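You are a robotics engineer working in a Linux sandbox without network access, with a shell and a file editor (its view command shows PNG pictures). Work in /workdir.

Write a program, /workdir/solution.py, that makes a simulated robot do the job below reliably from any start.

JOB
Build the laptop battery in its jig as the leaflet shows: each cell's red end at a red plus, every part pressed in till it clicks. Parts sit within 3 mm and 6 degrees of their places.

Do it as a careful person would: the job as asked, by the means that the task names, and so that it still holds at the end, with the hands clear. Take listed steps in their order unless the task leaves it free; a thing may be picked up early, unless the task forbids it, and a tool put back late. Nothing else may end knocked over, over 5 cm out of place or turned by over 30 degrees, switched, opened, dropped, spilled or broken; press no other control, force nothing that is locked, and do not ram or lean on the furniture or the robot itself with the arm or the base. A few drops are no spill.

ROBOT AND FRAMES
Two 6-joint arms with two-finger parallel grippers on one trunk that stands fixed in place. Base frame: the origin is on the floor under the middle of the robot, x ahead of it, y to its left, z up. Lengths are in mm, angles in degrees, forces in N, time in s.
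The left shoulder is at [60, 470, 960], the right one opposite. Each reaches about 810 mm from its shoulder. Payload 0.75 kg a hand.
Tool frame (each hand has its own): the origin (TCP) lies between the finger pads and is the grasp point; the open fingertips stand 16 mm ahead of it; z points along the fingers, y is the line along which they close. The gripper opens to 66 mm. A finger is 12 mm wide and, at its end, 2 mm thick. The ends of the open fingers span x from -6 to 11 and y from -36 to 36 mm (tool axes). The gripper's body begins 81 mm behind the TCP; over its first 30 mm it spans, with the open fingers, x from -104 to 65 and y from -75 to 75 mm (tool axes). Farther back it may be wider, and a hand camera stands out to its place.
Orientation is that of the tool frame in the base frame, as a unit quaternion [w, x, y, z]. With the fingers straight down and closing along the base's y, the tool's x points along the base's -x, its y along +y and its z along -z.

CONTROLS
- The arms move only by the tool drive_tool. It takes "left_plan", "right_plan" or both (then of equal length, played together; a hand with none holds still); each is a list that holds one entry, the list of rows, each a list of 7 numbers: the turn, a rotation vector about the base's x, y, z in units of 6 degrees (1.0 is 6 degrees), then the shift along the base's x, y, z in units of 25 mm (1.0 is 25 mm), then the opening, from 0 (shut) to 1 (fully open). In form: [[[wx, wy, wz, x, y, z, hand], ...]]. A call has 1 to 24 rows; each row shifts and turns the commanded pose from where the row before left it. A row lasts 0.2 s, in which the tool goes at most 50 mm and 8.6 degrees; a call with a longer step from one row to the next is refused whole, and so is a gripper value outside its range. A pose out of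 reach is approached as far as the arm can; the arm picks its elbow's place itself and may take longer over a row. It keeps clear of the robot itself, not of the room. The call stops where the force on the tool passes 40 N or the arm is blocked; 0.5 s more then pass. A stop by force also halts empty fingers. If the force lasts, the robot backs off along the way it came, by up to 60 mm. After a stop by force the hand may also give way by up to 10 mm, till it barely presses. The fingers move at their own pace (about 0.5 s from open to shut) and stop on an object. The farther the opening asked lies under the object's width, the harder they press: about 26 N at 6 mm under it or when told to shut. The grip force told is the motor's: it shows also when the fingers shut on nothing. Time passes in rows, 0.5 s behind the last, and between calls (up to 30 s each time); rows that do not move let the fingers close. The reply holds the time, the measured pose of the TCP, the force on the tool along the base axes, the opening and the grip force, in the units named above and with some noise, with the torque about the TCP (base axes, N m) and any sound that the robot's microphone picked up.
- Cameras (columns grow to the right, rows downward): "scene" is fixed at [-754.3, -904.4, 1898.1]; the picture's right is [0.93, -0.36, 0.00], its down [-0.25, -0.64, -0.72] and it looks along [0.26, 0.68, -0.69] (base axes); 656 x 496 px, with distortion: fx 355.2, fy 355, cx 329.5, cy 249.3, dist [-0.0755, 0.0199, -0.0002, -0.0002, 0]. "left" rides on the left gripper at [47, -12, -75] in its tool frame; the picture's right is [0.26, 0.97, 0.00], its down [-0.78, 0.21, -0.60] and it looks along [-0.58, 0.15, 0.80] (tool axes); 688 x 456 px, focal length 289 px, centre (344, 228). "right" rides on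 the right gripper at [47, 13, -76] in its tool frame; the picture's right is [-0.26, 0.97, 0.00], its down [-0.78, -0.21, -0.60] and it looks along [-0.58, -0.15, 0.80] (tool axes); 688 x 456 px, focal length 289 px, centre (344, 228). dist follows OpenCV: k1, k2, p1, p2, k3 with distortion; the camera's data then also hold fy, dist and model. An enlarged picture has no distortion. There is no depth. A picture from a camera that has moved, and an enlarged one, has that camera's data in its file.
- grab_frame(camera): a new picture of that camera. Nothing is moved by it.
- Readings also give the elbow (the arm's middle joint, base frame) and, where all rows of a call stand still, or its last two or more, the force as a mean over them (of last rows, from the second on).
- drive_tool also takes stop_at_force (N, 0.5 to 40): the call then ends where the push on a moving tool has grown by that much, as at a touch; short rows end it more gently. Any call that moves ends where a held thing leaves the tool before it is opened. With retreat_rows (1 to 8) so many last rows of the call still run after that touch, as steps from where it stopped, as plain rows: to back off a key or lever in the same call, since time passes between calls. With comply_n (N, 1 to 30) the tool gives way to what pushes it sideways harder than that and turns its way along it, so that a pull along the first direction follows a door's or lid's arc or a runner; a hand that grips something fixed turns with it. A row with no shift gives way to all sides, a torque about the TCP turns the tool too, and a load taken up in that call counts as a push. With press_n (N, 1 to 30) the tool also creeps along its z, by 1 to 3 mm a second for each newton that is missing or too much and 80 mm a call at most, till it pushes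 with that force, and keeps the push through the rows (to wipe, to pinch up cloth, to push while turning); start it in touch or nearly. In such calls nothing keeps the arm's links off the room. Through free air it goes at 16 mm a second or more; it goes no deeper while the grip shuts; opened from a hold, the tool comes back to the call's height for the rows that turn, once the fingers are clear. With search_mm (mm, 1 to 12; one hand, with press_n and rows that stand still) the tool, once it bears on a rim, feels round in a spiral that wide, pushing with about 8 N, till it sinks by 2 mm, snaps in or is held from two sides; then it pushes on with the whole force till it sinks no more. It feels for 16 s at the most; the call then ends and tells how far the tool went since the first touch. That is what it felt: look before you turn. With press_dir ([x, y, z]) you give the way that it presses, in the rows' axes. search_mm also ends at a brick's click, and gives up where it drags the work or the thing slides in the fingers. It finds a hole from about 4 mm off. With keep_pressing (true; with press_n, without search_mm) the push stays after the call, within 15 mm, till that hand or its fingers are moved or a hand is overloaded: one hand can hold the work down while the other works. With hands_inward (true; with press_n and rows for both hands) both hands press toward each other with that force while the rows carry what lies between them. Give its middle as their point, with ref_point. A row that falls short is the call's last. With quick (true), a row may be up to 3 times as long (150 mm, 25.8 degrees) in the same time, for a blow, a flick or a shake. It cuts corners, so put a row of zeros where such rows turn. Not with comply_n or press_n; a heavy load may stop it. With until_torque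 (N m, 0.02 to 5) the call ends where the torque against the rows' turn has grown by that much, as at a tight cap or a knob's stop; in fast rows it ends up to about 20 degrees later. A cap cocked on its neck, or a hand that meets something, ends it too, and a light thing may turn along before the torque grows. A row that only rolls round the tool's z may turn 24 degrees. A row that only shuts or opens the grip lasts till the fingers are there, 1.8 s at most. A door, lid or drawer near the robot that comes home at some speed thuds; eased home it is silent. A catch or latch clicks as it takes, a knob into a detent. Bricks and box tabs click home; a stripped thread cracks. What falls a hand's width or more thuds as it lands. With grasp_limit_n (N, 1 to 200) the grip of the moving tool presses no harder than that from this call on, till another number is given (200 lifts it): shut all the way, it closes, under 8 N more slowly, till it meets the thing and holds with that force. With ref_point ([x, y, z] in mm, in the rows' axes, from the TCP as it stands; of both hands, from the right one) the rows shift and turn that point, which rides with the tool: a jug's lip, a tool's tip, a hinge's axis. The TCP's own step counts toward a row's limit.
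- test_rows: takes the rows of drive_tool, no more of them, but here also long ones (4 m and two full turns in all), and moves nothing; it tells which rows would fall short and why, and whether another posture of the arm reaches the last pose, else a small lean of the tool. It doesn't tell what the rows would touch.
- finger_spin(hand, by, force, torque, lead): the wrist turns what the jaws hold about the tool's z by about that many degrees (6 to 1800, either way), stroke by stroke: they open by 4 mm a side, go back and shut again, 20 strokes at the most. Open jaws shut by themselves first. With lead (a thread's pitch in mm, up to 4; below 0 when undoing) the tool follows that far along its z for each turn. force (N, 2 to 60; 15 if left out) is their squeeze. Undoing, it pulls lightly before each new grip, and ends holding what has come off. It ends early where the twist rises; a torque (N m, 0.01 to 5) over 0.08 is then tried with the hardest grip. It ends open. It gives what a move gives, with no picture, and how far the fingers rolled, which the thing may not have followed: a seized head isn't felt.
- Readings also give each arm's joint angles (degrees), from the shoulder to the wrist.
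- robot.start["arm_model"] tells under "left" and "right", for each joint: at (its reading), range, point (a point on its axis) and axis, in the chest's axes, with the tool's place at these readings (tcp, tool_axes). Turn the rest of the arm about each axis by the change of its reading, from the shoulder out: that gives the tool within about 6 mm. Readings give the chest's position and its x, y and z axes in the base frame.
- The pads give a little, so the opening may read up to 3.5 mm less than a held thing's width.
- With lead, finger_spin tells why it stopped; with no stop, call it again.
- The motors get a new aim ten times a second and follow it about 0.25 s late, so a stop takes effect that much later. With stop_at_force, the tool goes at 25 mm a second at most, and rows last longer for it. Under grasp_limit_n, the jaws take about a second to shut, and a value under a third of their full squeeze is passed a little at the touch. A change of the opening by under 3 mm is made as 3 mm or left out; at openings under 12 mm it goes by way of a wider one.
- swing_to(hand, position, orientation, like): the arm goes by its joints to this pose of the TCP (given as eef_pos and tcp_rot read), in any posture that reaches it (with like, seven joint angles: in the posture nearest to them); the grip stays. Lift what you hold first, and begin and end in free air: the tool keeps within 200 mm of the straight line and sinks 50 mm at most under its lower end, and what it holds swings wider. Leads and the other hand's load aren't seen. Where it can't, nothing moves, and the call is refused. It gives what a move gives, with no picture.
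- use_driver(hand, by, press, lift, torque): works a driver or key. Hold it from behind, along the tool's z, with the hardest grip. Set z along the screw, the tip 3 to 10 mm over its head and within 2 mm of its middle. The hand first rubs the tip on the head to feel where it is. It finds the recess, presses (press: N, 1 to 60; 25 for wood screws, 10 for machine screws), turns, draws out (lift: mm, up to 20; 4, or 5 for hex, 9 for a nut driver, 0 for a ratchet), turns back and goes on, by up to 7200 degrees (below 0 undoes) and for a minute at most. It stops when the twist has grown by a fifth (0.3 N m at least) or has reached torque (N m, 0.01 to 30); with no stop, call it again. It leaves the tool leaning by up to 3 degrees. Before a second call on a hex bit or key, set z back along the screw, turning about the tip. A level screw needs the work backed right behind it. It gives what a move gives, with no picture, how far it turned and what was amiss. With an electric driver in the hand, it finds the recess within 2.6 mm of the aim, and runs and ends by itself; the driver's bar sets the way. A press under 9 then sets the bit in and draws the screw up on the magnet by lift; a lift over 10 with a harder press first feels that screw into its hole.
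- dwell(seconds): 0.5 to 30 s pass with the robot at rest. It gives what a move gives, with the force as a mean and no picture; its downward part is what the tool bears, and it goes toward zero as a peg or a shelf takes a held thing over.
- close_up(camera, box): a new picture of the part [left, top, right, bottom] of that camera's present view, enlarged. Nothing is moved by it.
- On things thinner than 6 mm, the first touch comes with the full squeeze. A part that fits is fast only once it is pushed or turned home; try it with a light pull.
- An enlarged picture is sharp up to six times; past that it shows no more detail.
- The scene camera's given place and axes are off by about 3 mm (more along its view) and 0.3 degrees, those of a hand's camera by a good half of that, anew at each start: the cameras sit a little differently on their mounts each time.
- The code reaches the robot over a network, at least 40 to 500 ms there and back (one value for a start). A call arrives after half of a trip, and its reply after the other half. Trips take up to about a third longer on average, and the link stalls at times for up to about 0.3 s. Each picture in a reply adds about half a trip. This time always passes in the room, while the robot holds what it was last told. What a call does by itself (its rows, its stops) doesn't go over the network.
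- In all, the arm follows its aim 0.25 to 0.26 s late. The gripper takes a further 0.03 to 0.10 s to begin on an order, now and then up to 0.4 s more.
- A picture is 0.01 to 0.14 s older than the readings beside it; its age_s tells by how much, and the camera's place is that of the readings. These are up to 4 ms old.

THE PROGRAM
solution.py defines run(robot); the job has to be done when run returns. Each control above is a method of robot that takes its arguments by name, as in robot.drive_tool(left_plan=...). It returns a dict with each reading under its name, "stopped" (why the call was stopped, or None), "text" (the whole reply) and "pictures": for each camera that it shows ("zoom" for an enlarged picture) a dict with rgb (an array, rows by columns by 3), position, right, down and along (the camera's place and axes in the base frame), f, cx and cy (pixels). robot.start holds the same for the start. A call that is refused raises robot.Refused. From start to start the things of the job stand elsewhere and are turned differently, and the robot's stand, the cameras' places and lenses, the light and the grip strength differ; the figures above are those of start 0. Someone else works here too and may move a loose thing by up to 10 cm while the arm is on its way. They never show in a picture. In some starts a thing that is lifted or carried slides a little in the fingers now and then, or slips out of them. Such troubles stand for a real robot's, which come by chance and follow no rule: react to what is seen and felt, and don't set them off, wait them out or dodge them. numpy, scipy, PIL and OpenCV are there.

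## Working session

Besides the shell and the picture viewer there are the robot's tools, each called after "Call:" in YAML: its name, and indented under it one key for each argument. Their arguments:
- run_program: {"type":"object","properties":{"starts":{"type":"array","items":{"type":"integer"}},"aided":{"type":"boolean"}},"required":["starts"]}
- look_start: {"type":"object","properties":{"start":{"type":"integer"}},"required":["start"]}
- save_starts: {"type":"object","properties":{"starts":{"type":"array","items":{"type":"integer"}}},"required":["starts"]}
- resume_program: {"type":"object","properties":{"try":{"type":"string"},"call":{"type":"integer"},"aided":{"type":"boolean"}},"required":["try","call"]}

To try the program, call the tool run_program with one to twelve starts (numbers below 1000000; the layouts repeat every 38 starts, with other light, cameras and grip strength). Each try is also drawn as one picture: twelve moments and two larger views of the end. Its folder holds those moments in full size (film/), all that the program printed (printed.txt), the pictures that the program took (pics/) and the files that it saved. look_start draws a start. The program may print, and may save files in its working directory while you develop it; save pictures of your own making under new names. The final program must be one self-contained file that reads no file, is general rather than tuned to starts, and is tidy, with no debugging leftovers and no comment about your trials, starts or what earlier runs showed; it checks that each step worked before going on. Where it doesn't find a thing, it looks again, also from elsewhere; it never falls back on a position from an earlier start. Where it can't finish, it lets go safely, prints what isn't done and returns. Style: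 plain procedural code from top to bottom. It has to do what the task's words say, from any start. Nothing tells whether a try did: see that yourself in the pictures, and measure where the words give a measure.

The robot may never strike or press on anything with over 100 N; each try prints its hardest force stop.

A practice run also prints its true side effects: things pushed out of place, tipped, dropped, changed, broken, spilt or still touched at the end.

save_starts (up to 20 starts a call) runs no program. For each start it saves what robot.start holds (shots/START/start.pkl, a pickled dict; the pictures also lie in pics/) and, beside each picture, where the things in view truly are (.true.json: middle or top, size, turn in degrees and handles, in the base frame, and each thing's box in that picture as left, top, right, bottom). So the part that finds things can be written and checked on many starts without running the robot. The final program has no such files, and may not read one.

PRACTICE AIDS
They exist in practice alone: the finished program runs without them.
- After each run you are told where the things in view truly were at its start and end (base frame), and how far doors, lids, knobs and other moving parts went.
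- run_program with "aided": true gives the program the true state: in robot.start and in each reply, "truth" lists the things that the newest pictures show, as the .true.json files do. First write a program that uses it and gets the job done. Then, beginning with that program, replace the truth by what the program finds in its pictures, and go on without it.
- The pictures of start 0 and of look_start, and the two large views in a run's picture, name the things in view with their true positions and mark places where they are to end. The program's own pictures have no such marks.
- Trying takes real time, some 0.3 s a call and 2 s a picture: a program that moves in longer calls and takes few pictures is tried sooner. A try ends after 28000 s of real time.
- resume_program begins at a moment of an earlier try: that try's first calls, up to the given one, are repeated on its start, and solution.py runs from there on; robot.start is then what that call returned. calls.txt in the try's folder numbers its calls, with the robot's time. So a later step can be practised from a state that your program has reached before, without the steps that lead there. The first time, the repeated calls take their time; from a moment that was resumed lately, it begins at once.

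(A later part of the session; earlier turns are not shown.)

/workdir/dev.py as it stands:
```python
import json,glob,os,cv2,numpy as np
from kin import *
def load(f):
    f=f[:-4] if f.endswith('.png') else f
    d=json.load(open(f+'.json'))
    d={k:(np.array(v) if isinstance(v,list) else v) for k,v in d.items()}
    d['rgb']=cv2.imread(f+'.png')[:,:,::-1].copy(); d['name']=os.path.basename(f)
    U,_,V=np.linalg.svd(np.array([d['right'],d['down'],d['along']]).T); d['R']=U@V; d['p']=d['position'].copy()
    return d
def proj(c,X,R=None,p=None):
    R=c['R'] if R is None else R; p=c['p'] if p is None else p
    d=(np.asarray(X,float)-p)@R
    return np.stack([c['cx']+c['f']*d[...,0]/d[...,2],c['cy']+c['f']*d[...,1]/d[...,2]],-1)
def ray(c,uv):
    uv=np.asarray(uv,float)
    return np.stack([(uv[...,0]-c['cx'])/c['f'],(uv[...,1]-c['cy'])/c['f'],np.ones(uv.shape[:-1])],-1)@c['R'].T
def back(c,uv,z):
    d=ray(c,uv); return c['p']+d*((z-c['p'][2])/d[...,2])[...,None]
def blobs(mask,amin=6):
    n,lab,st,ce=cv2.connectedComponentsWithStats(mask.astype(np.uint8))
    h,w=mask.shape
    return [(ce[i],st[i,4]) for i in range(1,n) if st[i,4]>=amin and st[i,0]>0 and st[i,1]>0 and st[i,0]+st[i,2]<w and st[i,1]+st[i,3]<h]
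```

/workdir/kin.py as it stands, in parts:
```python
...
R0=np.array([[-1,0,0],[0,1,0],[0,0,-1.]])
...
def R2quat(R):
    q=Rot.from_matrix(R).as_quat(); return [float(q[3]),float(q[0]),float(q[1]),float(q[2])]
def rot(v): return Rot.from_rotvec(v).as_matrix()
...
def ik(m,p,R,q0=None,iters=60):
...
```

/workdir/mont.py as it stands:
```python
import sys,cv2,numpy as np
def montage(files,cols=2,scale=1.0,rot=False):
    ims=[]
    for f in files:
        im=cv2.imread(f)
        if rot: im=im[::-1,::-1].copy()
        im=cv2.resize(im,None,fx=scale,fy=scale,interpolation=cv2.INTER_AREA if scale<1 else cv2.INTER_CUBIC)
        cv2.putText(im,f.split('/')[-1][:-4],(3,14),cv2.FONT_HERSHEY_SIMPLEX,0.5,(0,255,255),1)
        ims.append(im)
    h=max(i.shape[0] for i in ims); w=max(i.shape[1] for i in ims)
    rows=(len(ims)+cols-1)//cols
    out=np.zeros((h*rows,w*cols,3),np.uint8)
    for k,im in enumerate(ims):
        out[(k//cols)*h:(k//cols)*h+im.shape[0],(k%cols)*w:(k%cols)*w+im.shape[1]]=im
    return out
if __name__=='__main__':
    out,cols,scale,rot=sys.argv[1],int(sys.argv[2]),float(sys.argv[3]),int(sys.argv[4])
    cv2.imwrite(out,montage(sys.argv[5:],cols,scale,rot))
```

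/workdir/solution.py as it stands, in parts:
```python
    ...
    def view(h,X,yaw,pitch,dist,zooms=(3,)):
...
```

```bash
cd /workdir; cat > ba0.py <<'EOF'
from dev import *
from scipy.optimize import least_squares
import pickle
O=np.array([368,22,748.])
D='runs/006_start7/pics/'
P0=dict(L=117,W=28,H=12,zf=2,Yi=105,xa=-15.5,xb=6.5,P=70,yp=-22,ym=22,zp=20,Xj=36,Yj=125,Xk=12,Yj2=118,zj=8,Yl=97,Xp=46,Yp=19,zq=10,g=2.5)
def pts(P):
    p=type('o',(),P); d={}
    for i in range(3):
        for j,x in enumerate((p.xa,p.xb)):
            d[f'p{i}{j}']=(x,(i-1)*p.P+p.yp,p.zf); d[f'm{i}{j}']=(x,(i-1)*p.P+p.ym,p.zf)
    for sx,a in ((-1,'f'),(1,'b')):
        for sy,b in ((-1,'r'),(1,'l')):
            d['c'+a+b]=(sx*p.W,sy*p.L,p.H); d['i'+a+b]=(sx*p.W,sy*p.Yi,p.H)
            d['j'+a+b]=(sx*p.Xj,sy*p.Yj,p.zj); d['k'+a+b]=(sx*p.Xk,sy*p.Yj,p.zj); d['l'+a+b]=(sx*p.Xj,sy*p.Yl,p.zj)
            d['J'+a+b]=(sx*p.Xj,sy*p.Yj,0);d['K'+a+b]=(sx*p.Xk,sy*p.Yj,0)
    d['pinr']=(0,-(p.L+p.Yi)/2,p.zp); d['pinl']=(0,(p.L+p.Yi)/2,p.zp)
    d['qr']=(p.Xp,-p.Yp,p.zq); d['ql']=(p.Xp,p.Yp,p.zq)
    return {k:np.array(v,float) for k,v in d.items()}
obs={
'006_zoom':dict(p00=(159,265),p01=(183,317),p10=(326,208),p11=(344,266),p20=(517,144),p21=(526,209),m00=(260,231),m01=(281,286),m10=(442,169),m11=(454,232),m20=(649,100),m21=(651,170),jfr=(53,239),jbr=(143,405),qr=(384,361),ql=(468,336)),
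'010_zoom':dict(p00=(394,137),p01=(435,298),cfr=(189,94),ifr=(277,59),pinr=(281,304),jfr=(104,52),kfr=(178,259),kbr=(226,392)),
'020_zoom':dict(cfr=(226,129),ifr=(330,94),cbr=(356,376),ibr=(420,360),jfr=(117,73),Jfr=(116,27),kfr=(213,233),kbr=(264,315),Kbr=(260,280),jbr=(315,400),lfr=(391,33),lbr=(475,355),pinr=(338,313)),
'025_zoom':dict(cbr=(74,273),cfr=(451,121),kfr=(297,84),Kfr=(284,49),kbr=(155,145),Kbr=(146,108),jfr=(500,34),lfr=(518,206),lbr=(92,367),pinr=(275,265),ifr=(464,196),ibr=(115,325),m00=(429,402),m01=(330,436)),
'085_zoom':dict(jfl=(168,51),Jfl=(182,14),kfl=(383,102),Kfl=(387,64),kbl=(521,139),Kbl=(537,102),cfl=(231,161),cbl=(631,252),pinl=(424,280),lfl=(168,259),lbl=(622,355),ifl=(225,240),ibl=(595,316)),
'029_zoom':dict(p10=(442,102),p11=(301,158),m10=(485,324),m11=(375,362),p20=(503,416),qr=(80,289),ql=(190,441)),
'034_zoom':dict(p11=(364,185),p10=(458,273),m00=(583,141),m11=(202,382),qr=(141,6),ql=(1,236)),
'015_zoom':dict(p10=(250,130),m00=(66,193),m01=(146,307),m11=(606,162),qr=(394,434),ql=(602,381)),
}
cams={n:load(D+n) for n in obs}
for c in cams.values(): c['p']-=O
free=[k for k in P0 if k not in('L','g')]
def unpack(x):
    P=dict(P0); P.update(zip(free,x[:len(free)])); return P,x[len(free):].reshape(-1,6)
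def res(x):
    P,d=unpack(x); T=pts(P); r=[]
    for (n,o),dd in zip(obs.items(),d):
        c=cams[n]; R=rot(dd[:3])@c['R']; p=c['p']+dd[3:]
        r.append((proj(c,[T[k] for k in o],R,p)-np.array(list(o.values()))).ravel()); r.append(dd[:3]*2); r.append(dd[3:]/30)
    return np.concatenate(r)
s=least_squares(res,np.r_[[P0[k] for k in free],np.zeros(6*len(obs))],loss='soft_l1',x_scale='jac')
P,d=unpack(s.x); print({k:round(float(v),2) for k,v in P.items()}); T=pts(P)
out={}
for (n,o),dd in zip(obs.items(),d):
    c=cams[n]; R=rot(dd[:3])@c['R']; p=c['p']+dd[3:]; out[n]=(R,p)
    e=np.linalg.norm(proj(c,[T[k] for k in o],R,p)-np.array(list(o.values())),axis=1)
    print(n,np.degrees(dd[:3]).round(2),dd[3:].round(1),{k:round(float(v),1) for k,v in zip(o,e) if v>1.5})
pickle.dump(out,open('cams0.pkl','wb'))
EOF
python3 ba0.py
```

```text
{'L': 117.0, 'W': 28.52, 'H': 11.01, 'zf': 3.54, 'Yi': 104.52, 'xa': -15.87, 'xb': 6.25, 'P': 71.31, 'yp': -21.76, 'ym': 22.4, 'zp': 18.27, 'Xj': 37.38, 'Yj': 127.62, 'Xk': 10.19, 'Yj2': 6379.36, 'zj': 7.81, 'Yl': 95.3, 'Xp': 45.6, 'Yp': 19.17, 'zq': 10.21, 'g': 2.5}
006_zoom [-1.29  1.41 -2.96] [ 5.6 -2.9  3. ] {'qr': 6.5}
010_zoom [-6.1   0.94 -2.87] [ 5.3 11.   0.4] {'ifr': 2.4, 'pinr': 5.9}
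020_zoom [-1.67 -1.35 -3.9 ] [ 9.4 -0.6 -2.9] {'cfr': 6.2, 'ifr': 4.2, 'cbr': 1.9, 'jfr': 2.0, 'kbr': 1.7, 'Kbr': 2.2, 'jbr': 3.0, 'lfr': 51.1, 'lbr': 5.0, 'pinr': 12.4}
025_zoom [ 1.28  3.97 -2.06] [ 1.5 -2.1  2.3] {'cbr': 4.2, 'kfr': 2.5, 'Kfr': 1.9, 'kbr': 1.7, 'jfr': 30.6, 'pinr': 4.6, 'ifr': 2.4}
085_zoom [ 2.25 -2.3  -3.03] [-4.2 -1.6  0.2] {'Jfl': 2.2, 'kbl': 15.5, 'cbl': 1.8, 'pinl': 1.6, 'ifl': 2.8}
029_zoom [-0.45  3.28 -2.88] [ 0.1 -0.3  4.3] {'ql': 3.9}
034_zoom [-1.39  1.46 -2.94] [-1.7 -5.2  2.9] {}
015_zoom [ 0.07  0.24 -4.43] [ 8.8 -1.5  1.6] {}
```

```bash
cd /workdir; cat > geo.py <<'EOF'
import cv2
import numpy as np
from scipy.spatial.transform import Rotation


def turn(v):
    return cv2.Rodrigues(np.asarray(v, float))[0]


def turn_of(R):
    return Rotation.from_matrix(R).as_rotvec()


def frame(R=np.eye(3), p=(0, 0, 0)):
    T = np.eye(4)
    T[:3, :3], T[:3, 3] = R, p
    return T


def inv(T):
    return frame(T[:3, :3].T, -T[:3, :3].T @ T[:3, 3])


def apply(T, X):
    return np.asarray(X, float) @ T[:3, :3].T + T[:3, 3]


def unit(v):
    return v / np.maximum(np.linalg.norm(v, axis=-1, keepdims=True), 1e-9)


def loft(a, b, drawn=True):
    """A convex solid between two rings of points: its bounding planes and its edges with their two faces."""
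    a, b = np.array(a, float), np.array(b, float)
    a2, b2 = np.roll(a, -1, 0), np.roll(b, -1, 0)
    middle = (a.mean(0) + b.mean(0)) / 2
    normals = unit(np.vstack([np.cross(b2 - a, b - a2), np.cross(a, a2).sum(0), np.cross(b, b2).sum(0)]))
    on = np.vstack([a, a[0], b[0]])
    normals *= np.sign(((on - middle) * normals).sum(1))[:, None]
    side, caps = normals[:-2], [np.tile(n, (len(a), 1)) for n in normals[-2:]]
    edges = np.vstack([np.stack([a, a2, side, caps[0]], 1), np.stack([b, b2, side, caps[1]], 1),
                       np.stack([a, b, side, np.roll(side, 1, 0)], 1)])
    return {"planes": np.c_[normals, (normals * on).sum(1)], "edges": edges if drawn else edges[:0],
            "corners": np.vstack([a, b])}


def prism(outline, axis, low, high, drawn=True):
    rings = [np.insert(np.array(outline, float), axis, level, axis=1) for level in (low, high)]
    return loft(*rings, drawn)


def box(x, y, z, drawn=True):
    return prism([(x[0], y[0]), (x[1], y[0]), (x[1], y[1]), (x[0], y[1])], 2, *z, drawn)


def circle(r, n=20, centre=(0, 0)):
    t = np.arange(n) * 2 * np.pi / n
    return np.c_[np.cos(t), np.sin(t)] * r + centre


def decal(outline, axis, level, facing=1):
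    """A flat printed shape: edges that hide nothing."""
    a = np.insert(np.array(outline, float), axis, level, axis=1)
    n = np.tile(np.eye(3)[axis] * facing, (len(a), 1))
    return {"planes": None, "edges": np.stack([a, np.roll(a, -1, 0), n, n], 1), "corners": a}


def rectangle(x, y):
    return [(x[0], y[0]), (x[1], y[0]), (x[1], y[1]), (x[0], y[1])]


def moved(solids, T):
    out = []
    for s in solids:
        e = s["edges"] @ T[:3, :3].T
        e[:, :2] += T[:3, 3]
        planes = s["planes"]
        if planes is not None:
            n = planes[:, :3] @ T[:3, :3].T
            planes = np.c_[n, planes[:, 3] + n @ T[:3, 3]]
        out.append({"planes": planes, "edges": e, "corners": apply(T, s["corners"])})
    return out


def hidden(X, eye, solids, grow=-0.05):
    """Which of the points X are hidden from the eye by the solids."""
    out = np.zeros(len(X), bool)
    d = X - eye
    for s in solids:
        if s["planes"] is None:
            continue
        n = s["planes"][:, :3]
        room = s["planes"][:, 3] + grow - n @ eye
        speed = d @ n.T
        t = room / np.where(np.abs(speed) < 1e-9, 1e-9, speed)
        enter = np.where(speed < 0, t, 0).max(1)
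        leave = np.where(speed >= 0, t, 1).min(1)
        out |= np.maximum(enter, 0) < np.minimum(leave, 1)
    return out


def project(view, X):
    d = apply(inv(view["T"]), X)
    return view["c"] + view["f"] * d[..., :2] / np.maximum(d[..., 2:], 1e-3)


def rays(view, uv):
    uv = (np.asarray(uv, float) - view["c"]) / view["f"]
    return np.concatenate([uv, np.ones(uv.shape[:-1] + (1,))], -1) @ view["T"][:3, :3].T


def on_level(view, uv, z):
    d, eye = rays(view, uv), view["T"][:3, 3]
    return eye + d * ((z - eye[2]) / np.minimum(d[..., 2], -1e-3))[..., None]


def edge_points(solids, view, covers=(), step=7.0):
    """Points along the edges of the solids that the view shows, with their directions."""
    e = np.vstack([s["edges"] for s in solids])
    eye = view["T"][:3, 3]
    to_eye = unit(eye - e[:, :2].mean(1))
    f1, f2 = (e[:, 2] * to_eye).sum(1), (e[:, 3] * to_eye).sum(1)
    bend = (e[:, 2] * e[:, 3]).sum(1)
    smooth = (bend > 0.9) & (bend < 0.99999)
    keep = np.where(smooth, f1 * f2 < 0, np.maximum(f1, f2) > 0.03)
    index = np.flatnonzero(keep)
    length = np.linalg.norm(e[index, 1] - e[index, 0], axis=1)
    along = unit(e[index, 1] - e[index, 0])
    foot = e[index, 0] + along * np.clip(((eye - e[index, 0]) * along).sum(1), 0, length)[:, None]
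    count = np.maximum(np.round(length * view["f"] / np.linalg.norm(foot - eye, axis=1) / step), 1).astype(int)
    which = np.repeat(index, count)
    part = (np.arange(count.sum()) - np.repeat(np.cumsum(count) - count, count) + 0.5) / np.repeat(count, count)
    X = e[which, 0] + (e[which, 1] - e[which, 0]) * part[:, None]
    uv = project(view, X)
    h, w = view["rgb"].shape[:2]
    ok = (uv > 3).all(1) & (uv < (w - 4, h - 4)).all(1) & ((X - eye) @ view["T"][:3, 2] > 20)
    ok[ok] = ~hidden(X[ok], eye, solids)
    ok[ok] = ~hidden(X[ok], eye, covers, 0.3)
    return X[ok], unit(e[which[ok], 1] - e[which[ok], 0]), which[ok], part[ok]


def edge_normals(view, X, along):
    uv = project(view, X)
    t = unit(project(view, X + 0.1 * along) - uv)
    return uv, np.c_[-t[:, 1], t[:, 0]]


def edge_candidates(view, uv, normal, reach, most=4):
    """For each point the offsets along its normal of the strongest colour steps, and how strong they are."""
    if "tone" not in view:
        view["tone"] = cv2.GaussianBlur(np.sqrt(view["rgb"].astype(np.float32) + 8), (0, 0), 0.6)
    offsets = np.arange(-reach - 2, reach + 3)
    tangent = np.c_[normal[:, 1], -normal[:, 0]]
    profile = 0
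    for aside in (-2, -1, 0, 1, 2):
        at = ((uv + aside * tangent)[:, None] + normal[:, None] * offsets[:, None]).astype(np.float32)
        profile = profile + cv2.remap(view["tone"], at, None, cv2.INTER_LINEAR, borderMode=cv2.BORDER_REPLICATE) / 5
    g = np.linalg.norm(profile[:, 2:] - profile[:, :-2], axis=2)
    before, here, after = g[:, :-2], g[:, 1:-1], g[:, 2:]
    peak = np.where((here >= before) & (here > after), here, 0)
    best = np.argsort(-peak, 1)[:, :most]
    fine = 0.5 * (before - after) / np.minimum(before - 2 * here + after, -1e-6)
    strength = np.take_along_axis(peak, best, 1) ** 2
    return best - reach + np.clip(np.take_along_axis(fine, best, 1), -0.5, 0.5), strength / (strength + 1.0)
EOF
cat > ba1.py <<'EOF'
import sys,pickle
from geo import *
import dev
O=np.array([368,22,748.])
P0=dict(L=117,W=28.1,H=11,zf=3,Yi=104.5,xa=-15.8,xb=6.2,P=71,yp=-21.7,ym=22.3,zp=19,Xj=37.3,Yj=127,Xk=10.2,Yj2=118.5,Xj2=29.5,zj=8,Yl=96,Xp=45.6,Yp=19.2,zq=10.2,g=2.6,
 a=5.6,b=1.5,ma=5,mb=1.5,x1=-25.6,x2=-5.9,x3=-3.7,x4=16.1,x5=18.5,x6=25.6,c=1.0,ch=1.5,cm=.7,cmh=1.2,ys0=61,ys1=65,zs=10,rp=3,rt=1.4,zc=16.5,Xq=43,Yq=16.5,Xq0=30.5,cq=1,gy=35.5,cj=1,zw=11)
def jig(P):
    p=type('o',(),P); S=[box((-400,400),(-400,400),(-8,0),False),box((-p.W,p.W),(-p.L,p.L),(-1,p.zf),False)]
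    for i in (-1,0,1):
        for x in (p.xa,p.xb):
            a,b=p.a,p.b
            S.append(decal(np.array([(a,b),(b,b),(b,a),(-b,a),(-b,b),(-a,b),(-a,-b),(-b,-b),(-b,-a),(b,-a),(b,-b),(a,-b)])+(x,i*p.P+p.yp),2,p.zf))
            S.append(decal(np.array(rectangle((-p.mb,p.mb),(-p.ma,p.ma)))+(x,i*p.P+p.ym),2,p.zf))
    for y0,y1 in ((-p.Yi,-p.gy-p.g),(-p.gy+p.g,p.gy-p.g),(p.gy+p.g,p.Yi)):
        S.append(prism([(-p.W,-1),(p.x1,-1),(p.x1,p.H-p.ch),(p.x1-p.c,p.H),(-p.W,p.H)],1,y0,y1))
        for a,b in ((p.x2,p.x3),(p.x4,p.x5)):
            S.append(prism([(a,-1),(b,-1),(b,p.zw-p.cmh),(b-p.cm,p.zw),(a+p.cm,p.zw),(a,p.zw-p.cmh)],1,y0,y1))
    S.append(prism([(p.W,-1),(p.x6,-1),(p.x6,p.H-p.ch),(p.x6+p.c,p.H),(p.W,p.H)],1,-p.Yi,p.Yi))
    S.append(prism([(p.Xp,-1),(p.Xq,-1),(p.Xq,p.zq-p.ch),(p.Xq+p.cq,p.zq),(p.Xp,p.zq)],1,-p.Yq,p.Yq))
    S.append(box((p.W,p.Xq0),(-p.Yq,p.Yq),(-1,p.zq-1)))
    for s in (-1,1):
        S.append(box((-p.W,p.W),(s*p.Yi,s*p.L),(-1,p.H)))
        S.append(box((p.x5,p.x6),(s*p.ys0,s*p.ys1),(-1,p.zs)))
        S.append(prism([(s*p.Yp,-1),(s*p.Yq,-1),(s*p.Yq,p.zq-p.ch),(s*(p.Yq+p.cq),p.zq),(s*p.Yp,p.zq)],0,p.W,p.Xp))
        y=s*(p.L+p.Yi)/2
        S.append(prism(circle(p.rp,20,(0,y)),2,p.H-1,p.zc))
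        S.append(loft(np.c_[circle(p.rp,20,(0,y)),np.full(20,p.zc)],np.c_[circle(p.rt,20,(0,y)),np.full(20,p.zp)]))
        for t in (-1,1):
            S.append(prism([(s*p.Yj,-1),(s*p.Yj,p.zj),(s*p.Yj2,p.zj),(s*(p.Yj2-p.cj),p.zj-2),(s*(p.Yj2-p.cj),-1)],0,t*p.Xk,t*p.Xj))
            S.append(prism([(t*p.Xj,-1),(t*p.Xj,p.zj),(t*p.Xj2,p.zj),(t*(p.Xj2-p.cj),p.zj-2),(t*(p.Xj2-p.cj),-1)],1,s*p.Yl,s*(p.Yj2-p.cj)))
    return S
def mkview(f,O=O):
    c=dev.load(f); return dict(rgb=c['rgb'],f=c['f'],c=np.array([c['cx'],c['cy']]),T=frame(c['R'],c['p']-O),name=c['name'])
def overlay(v,S,covers=(),step=2.5,scale=1,col=(255,255,0)):
    im=cv2.resize(v['rgb'],None,fx=scale,fy=scale,interpolation=cv2.INTER_CUBIC)
    X=edge_points(S,v,covers,step)[0]
    for u in (project(v,X)+.5)*scale-.5: im[int(round(u[1])),int(round(u[0]))]=col
    return im
def bundle(model,P,views,free,scheds,fixcam=False,prior=1.0):
    Pinit=dict(P)
    for reach,sig in scheds:
        S=model(P); E=np.vstack([s['edges'] for s in S])
        dE=[]
        for k in free:
            Q=dict(P);Q[k]+=.01; dE.append((np.vstack([s['edges'] for s in model(Q)])-E)[:,:2]/.01)
        dE=np.array(dE).reshape(len(free),len(E),2,3); n=len(free)+6*len(views); A=np.zeros((n,n)); b=np.zeros(n); tot=[]
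        for i,v in enumerate(views):
            X,al,wh,pa=edge_points(S,v,v.get('covers',()),4)
            if not len(X): continue
            uv,nr=edge_normals(v,X,al); off,st=edge_candidates(v,uv,nr,reach,6)
            w=st*np.exp(-off**2/2/sig**2); w=w/(w.sum(1,keepdims=True)+.1)
            r=(w*off).sum(1); w=w.sum(1); tot.append(w.mean())
            G=np.stack([((project(v,X+.01*e)-uv)*nr).sum(1)/.01 for e in np.eye(3)],1)
            J=np.zeros((len(X),n))
            J[:,:len(free)]=((dE[:,wh,0]*(1-pa)[:,None]+dE[:,wh,1]*pa[:,None])*G).sum(2).T
            if not fixcam:
                k=len(free)+6*i; J[:,k:k+3]=np.cross(X,G); J[:,k+3:k+6]=G
            A+=(J.T*w)@J; b+=J.T@r
        A+=np.diag(np.r_[np.full(len(free),20*prior),np.tile([1e3]*3+[.1]*3,len(views))])
        b[:len(free)]+=[2*prior*(Pinit[k]-P[k]) for k in free]
        d=np.linalg.solve(A,b)
        for k,x in zip(free,d): P[k]+=x
        for v,x in zip(views,d[len(free):].reshape(-1,6)): v['T']=inv(frame(turn(x[:3]),x[3:]))@v['T']
    return P,np.round(tot,2)
if __name__=='__main__':
    C=pickle.load(open('cams0.pkl','rb')); V=[]
    for n,(R,p) in C.items():
        v=mkview('runs/006_start7/pics/'+n); v['T']=frame(R,p); V.append(v)
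    P=dict(P0)
    P,t=bundle(jig,P,V,[],[(10,4)]*4+[(6,2.5)]*4)
    P,t=bundle(jig,P,V,[k for k in P if k!='L'],[(8,3)]*8+[(6,2)]*8+[(4,1.2)]*10)
    print({k:round(float(x),2) for k,x in P.items()},t)
    pickle.dump((P,{v['name']:v['T'] for v in V}),open('ba1.pkl','wb'))
    ims=[overlay(v,jig(P)) for v in V]
    cv2.imwrite('/tmp/m.png',np.vstack([np.hstack(ims[i:i+2]) for i in (2,4,6)])[:,:,::-1])
EOF
time python3 ba1.py
```

```text
{'L': 117.0, 'W': 28.13, 'H': 11.73, 'zf': 2.93, 'Yi': 104.78, 'xa': -15.52, 'xb': 6.51, 'P': 70.95, 'yp': -21.94, 'ym': 22.05, 'zp': 18.48, 'Xj': 37.08, 'Yj': 127.02, 'Xk': 9.96, 'Yj2': 118.56, 'Xj2': 29.76, 'zj': 7.78, 'Yl': 94.86, 'Xp': 45.82, 'Yp': 19.02, 'zq': 9.12, 'g': 2.37, 'a': 5.86, 'b': 1.58, 'ma': 5.88, 'mb': 1.61, 'x1': -25.8, 'x2': -5.13, 'x3': -2.84, 'x4': 16.97, 'x5': 19.28, 'x6': 24.79, 'c': 0.03, 'ch': 1.33, 'cm': 1.15, 'cmh': 3.71, 'ys0': 60.27, 'ys1': 63.89, 'zs': 11.09, 'rp': 2.74, 'rt': 1.25, 'zc': 15.6, 'Xq': 42.75, 'Yq': 15.87, 'Xq0': 31.04, 'cq': 1.17, 'gy': 35.44, 'cj': 1.05, 'zw': 11.95} [0.87 0.81 0.82 0.87 0.85 0.83 0.83 0.84]
real	0m16.823s
user	0m25.353s
sys	0m0.379s
```

View /tmp/m.png

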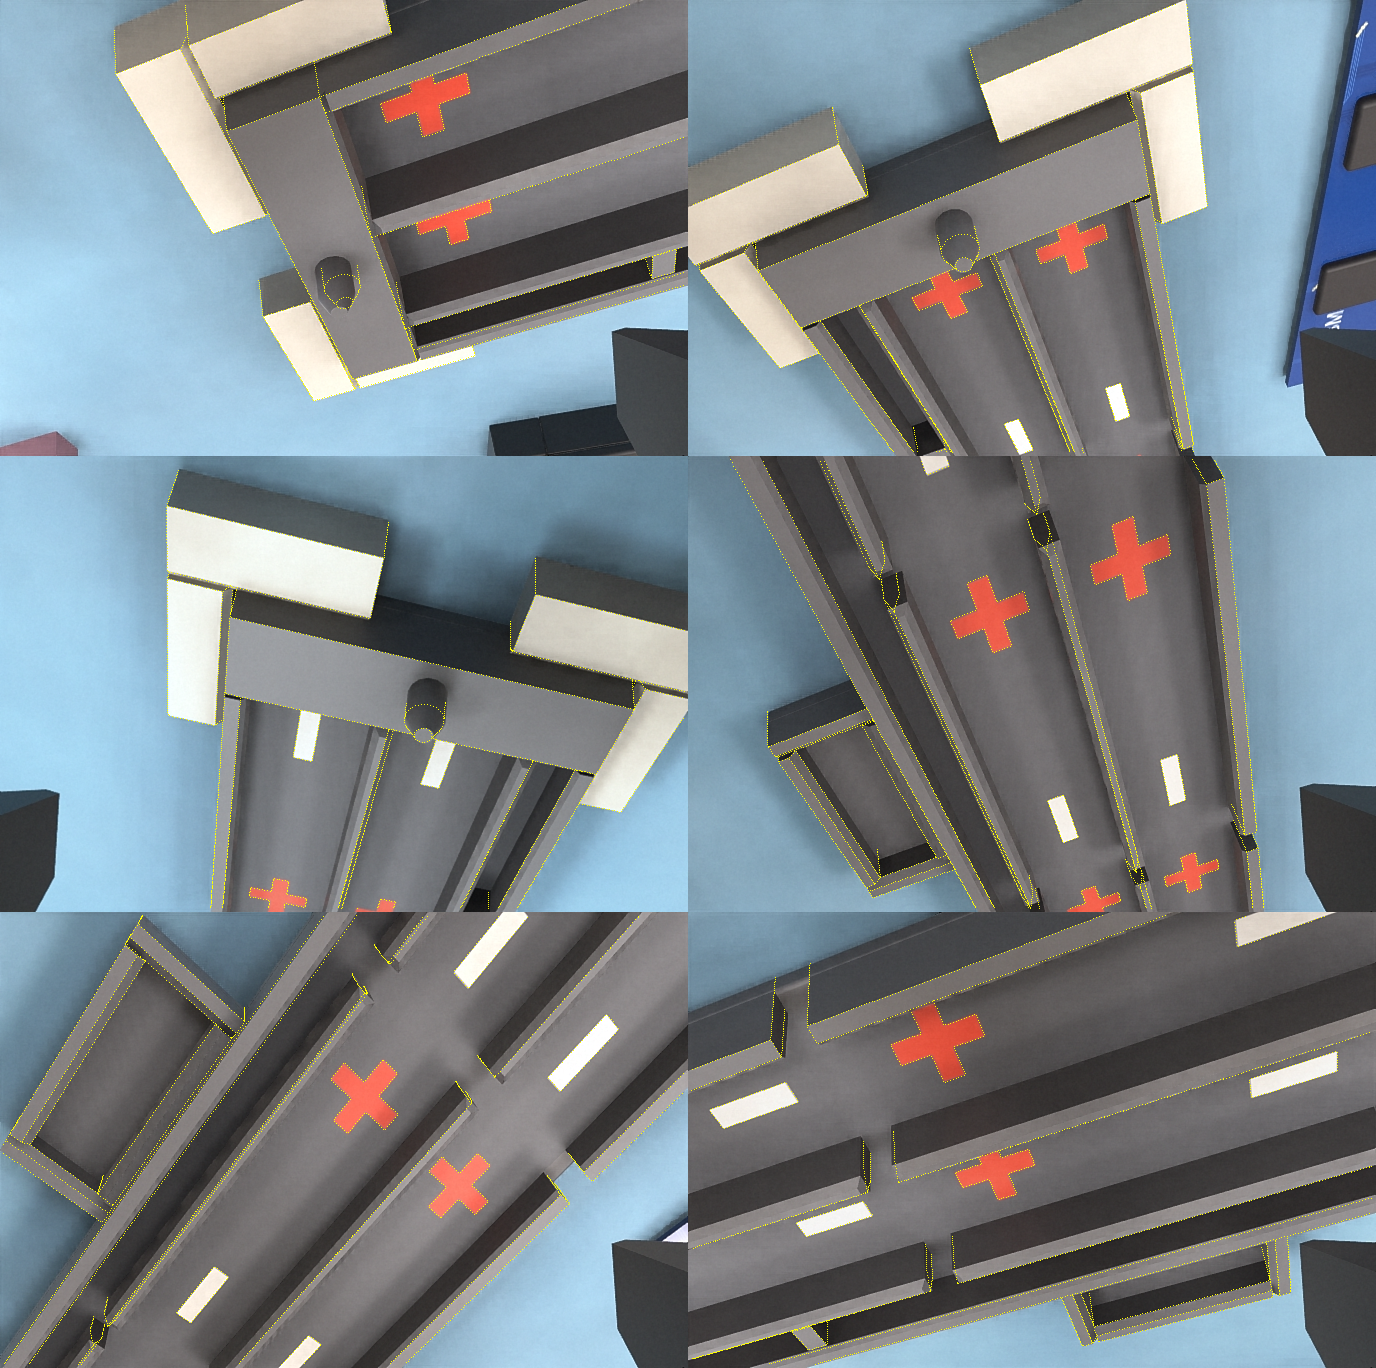

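```bash
cd /workdir; cat > ba2.py <<'EOF'
from ba1 import *
P,C=pickle.load(open('ba1.pkl','rb')); V=[]
for n,T in C.items():
    v=mkview('runs/006_start7/pics/'+n); v['T']=T; V.append(v)
P.update(H=11,zw=11,zp=19,zc=16,x1=-25,c=1,ch=1,x2=-5.9,x3=-3.1,cm=.9,cmh=1,x4=16,x5=19,x6=25,rp=3,rt=1.4,zq=10,Xq=43,Yq=16,cq=1,zs=11)
P,t=bundle(jig,P,V,[k for k in P if k!='L'],[(6,2)]*6+[(4,1.2)]*10)
print({k:round(float(x),2) for k,x in P.items()},t)
pickle.dump((P,{v['name']:v['T'] for v in V}),open('ba2.pkl','wb'))
def crop(v,x,y,w=170,h=130,s=4):
    a=dict(v); a['rgb']=np.clip(v['rgb'][y:y+h,x:x+w].astype(float)*1.6,0,255).astype(np.uint8); a['c']=v['c']-(x,y)
    return overlay(a,jig(P),step=4,scale=s)
d={v['name']:v for v in V}
ims=[crop(d['029_zoom'],170,60,210),crop(d['085_zoom'],360,210,210),crop(d['029_zoom'],70,220,210),crop(d['015_zoom'],130,200,210)]
cv2.imwrite('/tmp/m.png',np.vstack([np.hstack(ims[i:i+2]) for i in (0,2)])[:,:,::-1])
EOF
time python3 ba2.py
```

```text
{'L': 117.0, 'W': 28.09, 'H': 11.91, 'zf': 2.95, 'Yi': 104.79, 'xa': -15.49, 'xb': 6.52, 'P': 70.96, 'yp': -21.98, 'ym': 22.0, 'zp': 18.61, 'Xj': 36.98, 'Yj': 126.99, 'Xk': 9.94, 'Yj2': 118.55, 'Xj2': 29.69, 'zj': 7.93, 'Yl': 94.91, 'Xp': 45.9, 'Yp': 19.01, 'zq': 8.81, 'g': 2.36, 'a': 5.86, 'b': 1.57, 'ma': 5.88, 'mb': 1.6, 'x1': -25.05, 'x2': -6.0, 'x3': -2.96, 'x4': 16.06, 'x5': 19.1, 'x6': 25.06, 'c': 0.74, 'ch': 0.99, 'cm': 0.99, 'cmh': 1.11, 'ys0': 60.34, 'ys1': 63.96, 'zs': 10.86, 'rp': 2.74, 'rt': 1.23, 'zc': 15.75, 'Xq': 42.77, 'Yq': 15.84, 'Xq0': 31.09, 'cq': 1.22, 'gy': 35.44, 'cj': 1.05, 'zw': 11.9} [0.85 0.8  0.81 0.87 0.86 0.85 0.84 0.82]
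real	0m9.167s
user	0m13.825s
sys	0m0.285s
```

View /tmp/m.png

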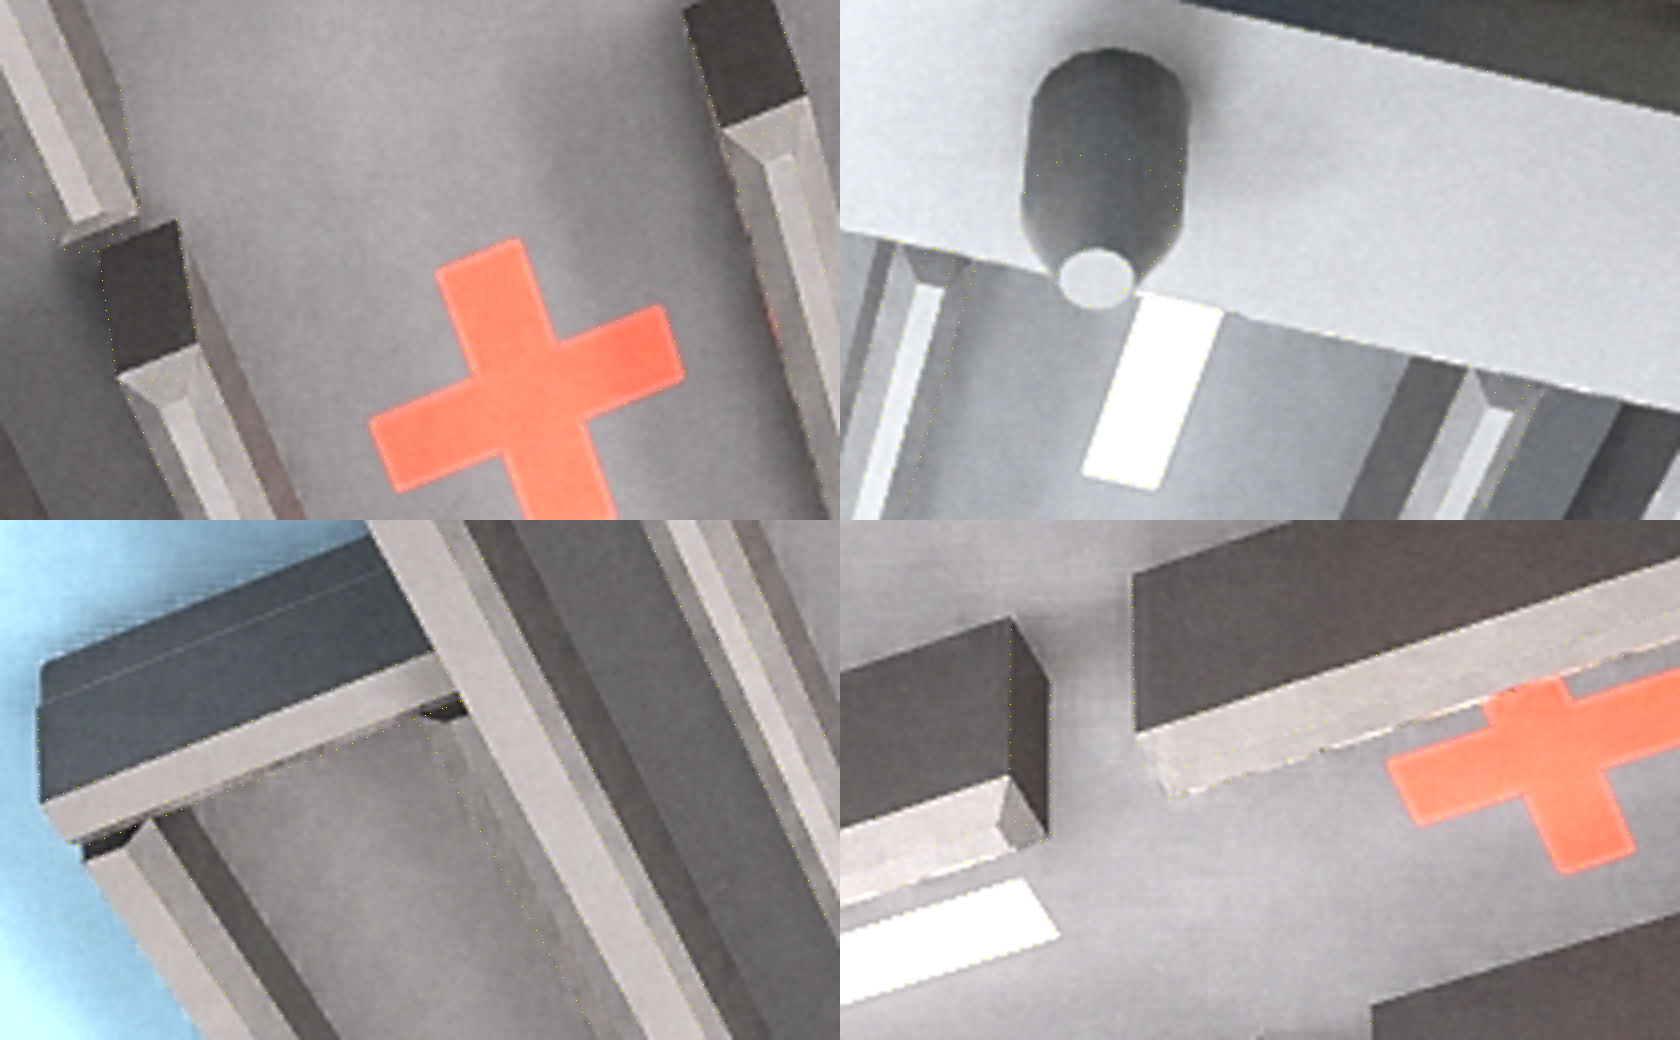

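```bash
cd /workdir; python3 mont.py /tmp/m.png 4 0.6 0 $(for i in 1 2 3 4 6 8 9 10 12 14 15 19; do echo shots/$i/pics/000_left.png shots/$i/pics/000_right.png; done)
```

```text
(no output)
```

View /tmp/m.png

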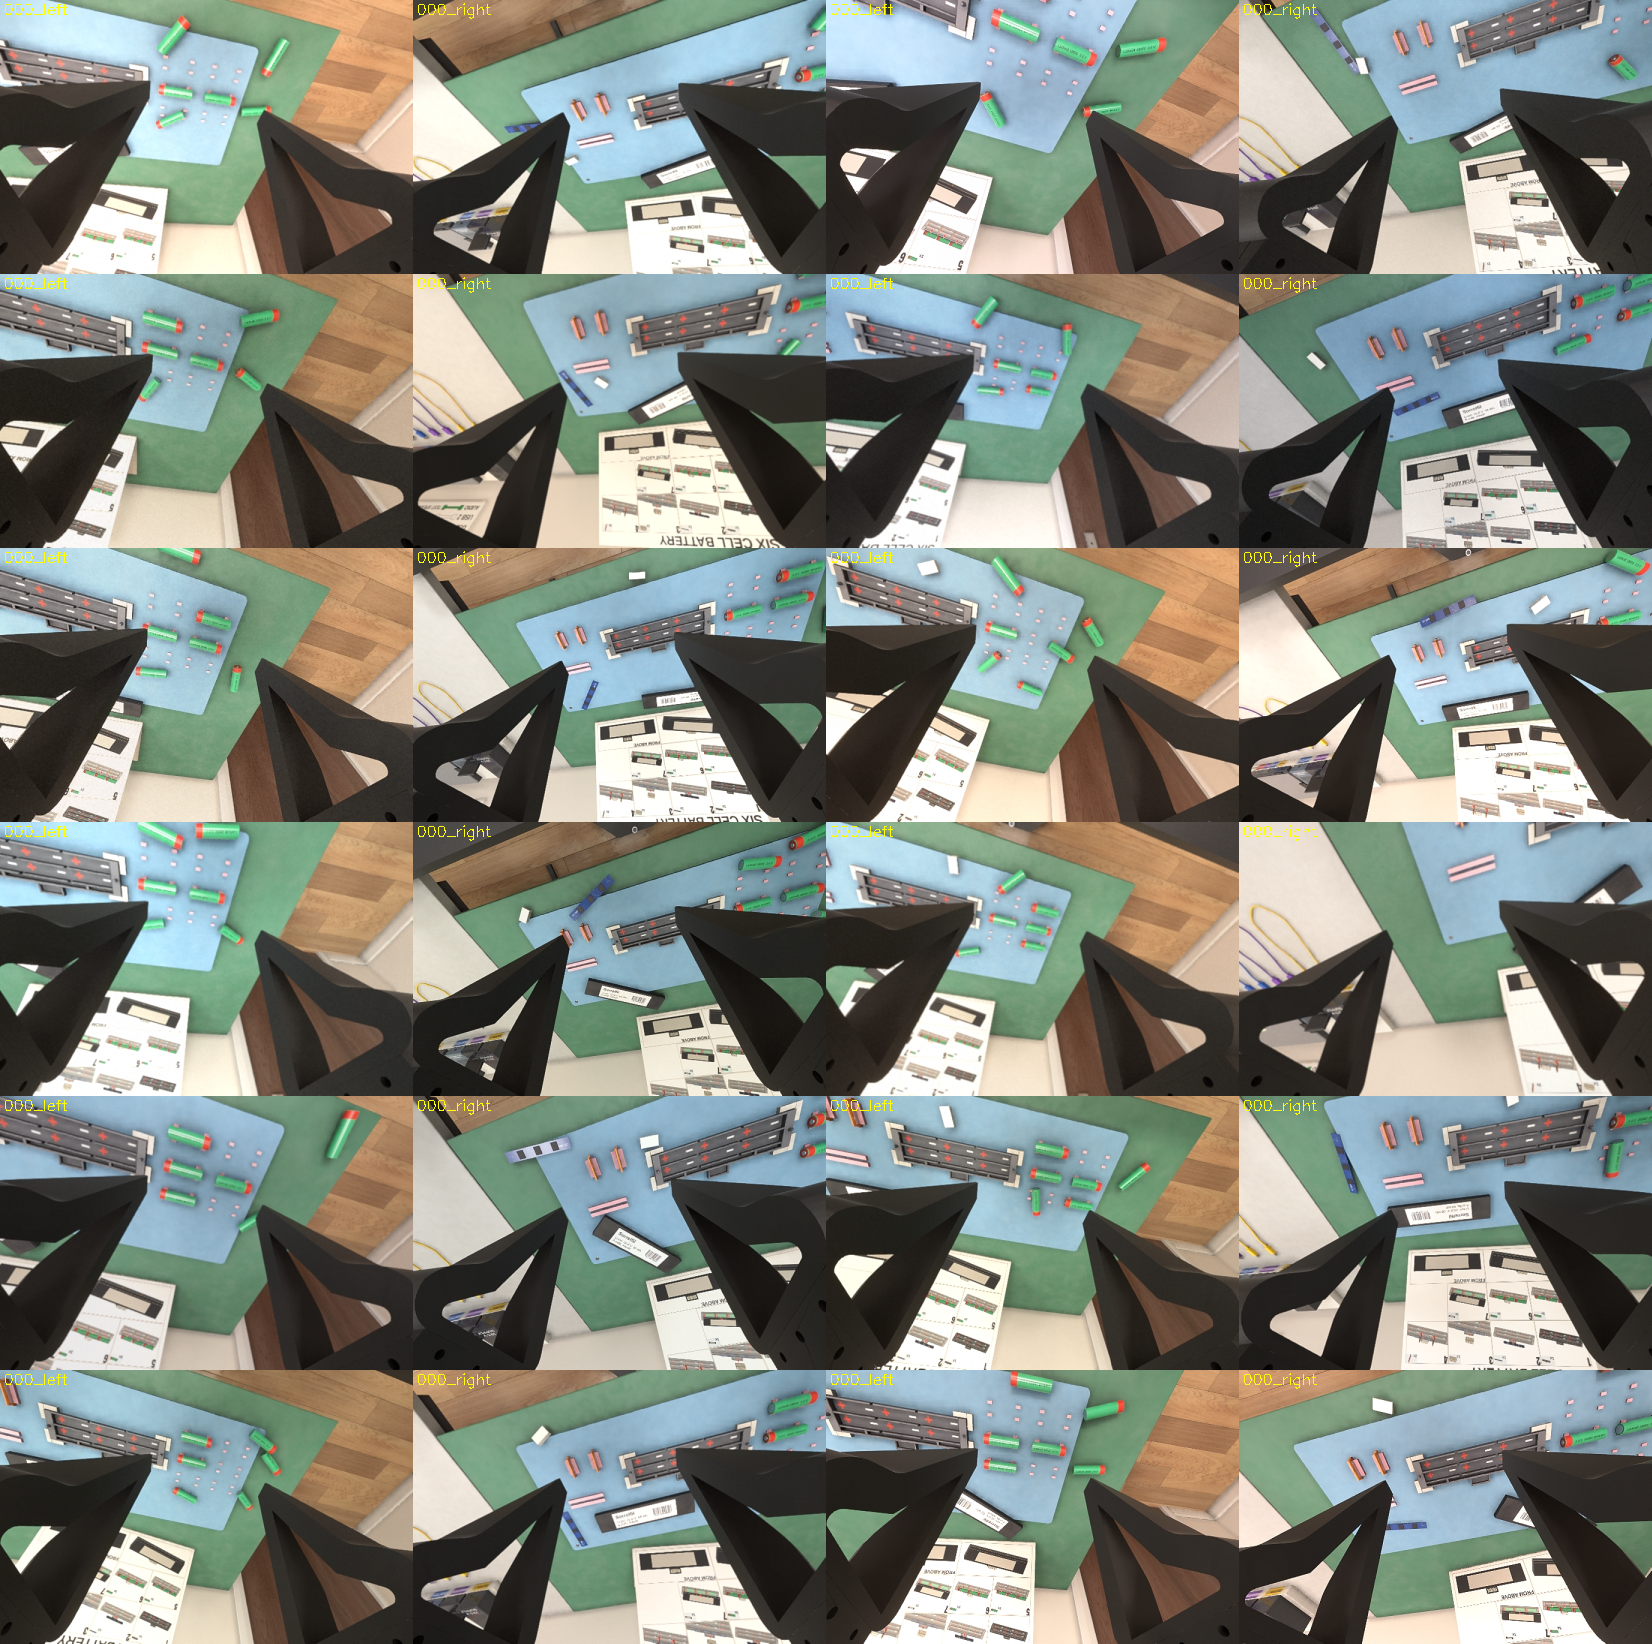

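```bash
cd /workdir
cat kin.py > solution.py; cat >> solution.py <<'EOF'
import time,pickle
def run(robot):
    s=robot.start
    sh=[t for t in s['truth'] if t['name']=='battery shell'][0]
    O=np.array(sh['centre'])-[9,0,10]
    rng=np.random.default_rng(1)
    log=[]
    def snap(h,tag):
        r=robot.dwell(seconds=0.5)
        p=robot.grab_frame(camera=h)['pictures'][h]
        log.append((tag,h,{k:v for k,v in r.items() if k not in('text','truth','pictures')},p))
    for h,o in (('right','left'),('left','right')):
        sg=1 if h=='left' else -1
        robot.swing_to(hand=o,position=[300,-400*sg,1000],orientation=R2quat(R0))
        n=0; q=np.array(s[h+'_joint angles'])
        while n<30:
            Rt=(Rot.from_rotvec(np.r_[rng.normal(0,18,2),0],degrees=True)*Rot.from_euler('z',rng.uniform(-180,180),degrees=True)).as_matrix()@R0
            cam=np.array([47,-12*sg,-76.])
            d=np.array([-0.22,0.058*sg,0.97])*rng.uniform(150,260)
            pos=O+[0,rng.uniform(-60,160)*sg,5]-Rt@(cam+d)
            qq,e=ik(s['arm_model'][h],pos,Rt)
            if e>1 or pos[2]<815 or Rt[2,2]>-.75 or qq[1]>66 or abs(qq[6])>165 or abs(qq[4])>90: continue
            try: r=robot.swing_to(hand=h,position=(pos+[0,0,8]).tolist(),orientation=R2quat(Rt),like=qq.tolist())
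            except robot.Refused as e:
                print('refused',e); continue
            n+=1; snap(h,'cal')
        robot.swing_to(hand=h,position=[330,200*sg,900],orientation=R2quat(R0))
        for w in (1,.75,.5,.25,0):
            robot.drive_tool(**{h+'_plan':[[[0,0,0,0,0,0,w]]]})
            snap(h,'finger')
        robot.drive_tool(**{h+'_plan':[[[0,0,0,0,0,0,1]]]})
    pickle.dump((O,s['arm_model'],log),open('log.pkl','wb'))
EOF
```

```text
(no output)
```

Call:
run_program:
  starts: [7,14]
  aided: true

```text
start 7: the program ran to its end; ended at 300 s after 216 calls; force stops 0; side effects: none; picture: runs/007_start7/film.png
truly, at the start (base frame, mm): controller board middle [300.0, -71.0, 750.0], turned 83.0 degrees; battery connector middle [289.0, -345.0, 745.0], turned -67.0 degrees; contact plate middle [328.0, -153.0, 757.0], turned -90.0 degrees; contact plate middle [328.0, -203.0, 757.0], turned -90.0 degrees; battery cell middle [285.0, 327.0, 757.0], turned -90.0 degrees; battery cell middle [368.0, 292.0, 757.0], turned 90.0 degrees; battery cell middle [418.0, 292.0, 757.0], turned -90.0 degrees; battery cell middle [269.0, 166.0, 757.0], turned -58.0 degrees; battery cell middle [368.0, 202.0, 757.0], turned -90.0 degrees; battery cell middle [418.0, 202.0, 757.0], turned -90.0 degrees; battery lid middle [492.0, 36.0, 755.0], turned -100.0 degrees; battery shell middle [377.0, 22.0, 758.0], turned -90.0 degrees; battery parts board middle [413.0, 22.0, 748.0], turned -90.0 degrees
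truly, at the end (base frame, mm): controller board middle [300.0, -71.0, 750.0], turned 83.0 degrees; battery connector middle [289.0, -345.0, 745.0], turned -67.0 degrees; contact plate middle [328.0, -153.0, 757.0], turned -90.0 degrees; contact plate middle [328.0, -203.0, 757.0], turned -90.0 degrees; battery cell middle [285.0, 327.0, 757.0], turned -90.0 degrees; battery cell middle [368.0, 292.0, 757.0], turned 90.0 degrees; battery cell middle [418.0, 292.0, 757.0], turned -90.0 degrees; battery cell middle [269.0, 166.0, 757.0], turned -58.0 degrees; battery cell middle [368.0, 202.0, 757.0], turned -90.0 degrees; battery cell middle [418.0, 202.0, 757.0], turned -90.0 degrees; battery lid middle [492.0, 36.0, 755.0], turned -100.0 degrees; battery shell middle [377.0, 22.0, 758.0], turned -90.0 degrees; battery parts board middle [413.0, 22.0, 748.0], turned -90.0 degrees

start 14: the program ran to its end; ended at 335 s after 216 calls; force stops 0; side effects: none; picture: runs/007_start14/film.png
truly, at the start (base frame, mm): controller board middle [368.0, -314.0, 746.0], turned -13.0 degrees; battery connector middle [302.0, 7.0, 753.0], turned 13.0 degrees; contact plate middle [328.0, -153.0, 757.0], turned -90.0 degrees; contact plate middle [328.0, -203.0, 757.0], turned -90.0 degrees; battery cell middle [334.0, 389.0, 749.0], turned 149.0 degrees; battery cell middle [368.0, 292.0, 757.0], turned 90.0 degrees; battery cell middle [418.0, 292.0, 757.0], turned -90.0 degrees; battery cell middle [318.0, 202.0, 757.0], turned 90.0 degrees; battery cell middle [368.0, 202.0, 757.0], turned -90.0 degrees; battery cell middle [430.0, 195.0, 757.0], turned 14.0 degrees; battery lid middle [497.0, -143.0, 755.0], turned -91.0 degrees; battery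 shell middle [377.0, 22.0, 758.0], turned -90.0 degrees; battery parts board middle [413.0, 22.0, 748.0], turned -90.0 degrees; battery leaflet middle [727.0, -52.0, 873.0], turned -94.0 degrees
truly, at the end (base frame, mm): controller board middle [368.0, -314.0, 746.0], turned -13.0 degrees; battery connector middle [302.0, 7.0, 753.0], turned 13.0 degrees; contact plate middle [328.0, -153.0, 757.0], turned -90.0 degrees; contact plate middle [328.0, -203.0, 757.0], turned -90.0 degrees; battery cell middle [334.0, 389.0, 749.0], turned 149.0 degrees; battery cell middle [368.0, 292.0, 757.0], turned 90.0 degrees; battery cell middle [418.0, 292.0, 757.0], turned -90.0 degrees; battery cell middle [318.0, 202.0, 757.0], turned 90.0 degrees; battery cell middle [368.0, 202.0, 757.0], turned -90.0 degrees; battery cell middle [430.0, 195.0, 757.0], turned 14.0 degrees; battery lid middle [497.0, -143.0, 755.0], turned -91.0 degrees; battery shell middle [377.0, 22.0, 758.0], turned -90.0 degrees; battery parts board middle [413.0, 22.0, 748.0], turned -90.0 degrees
```

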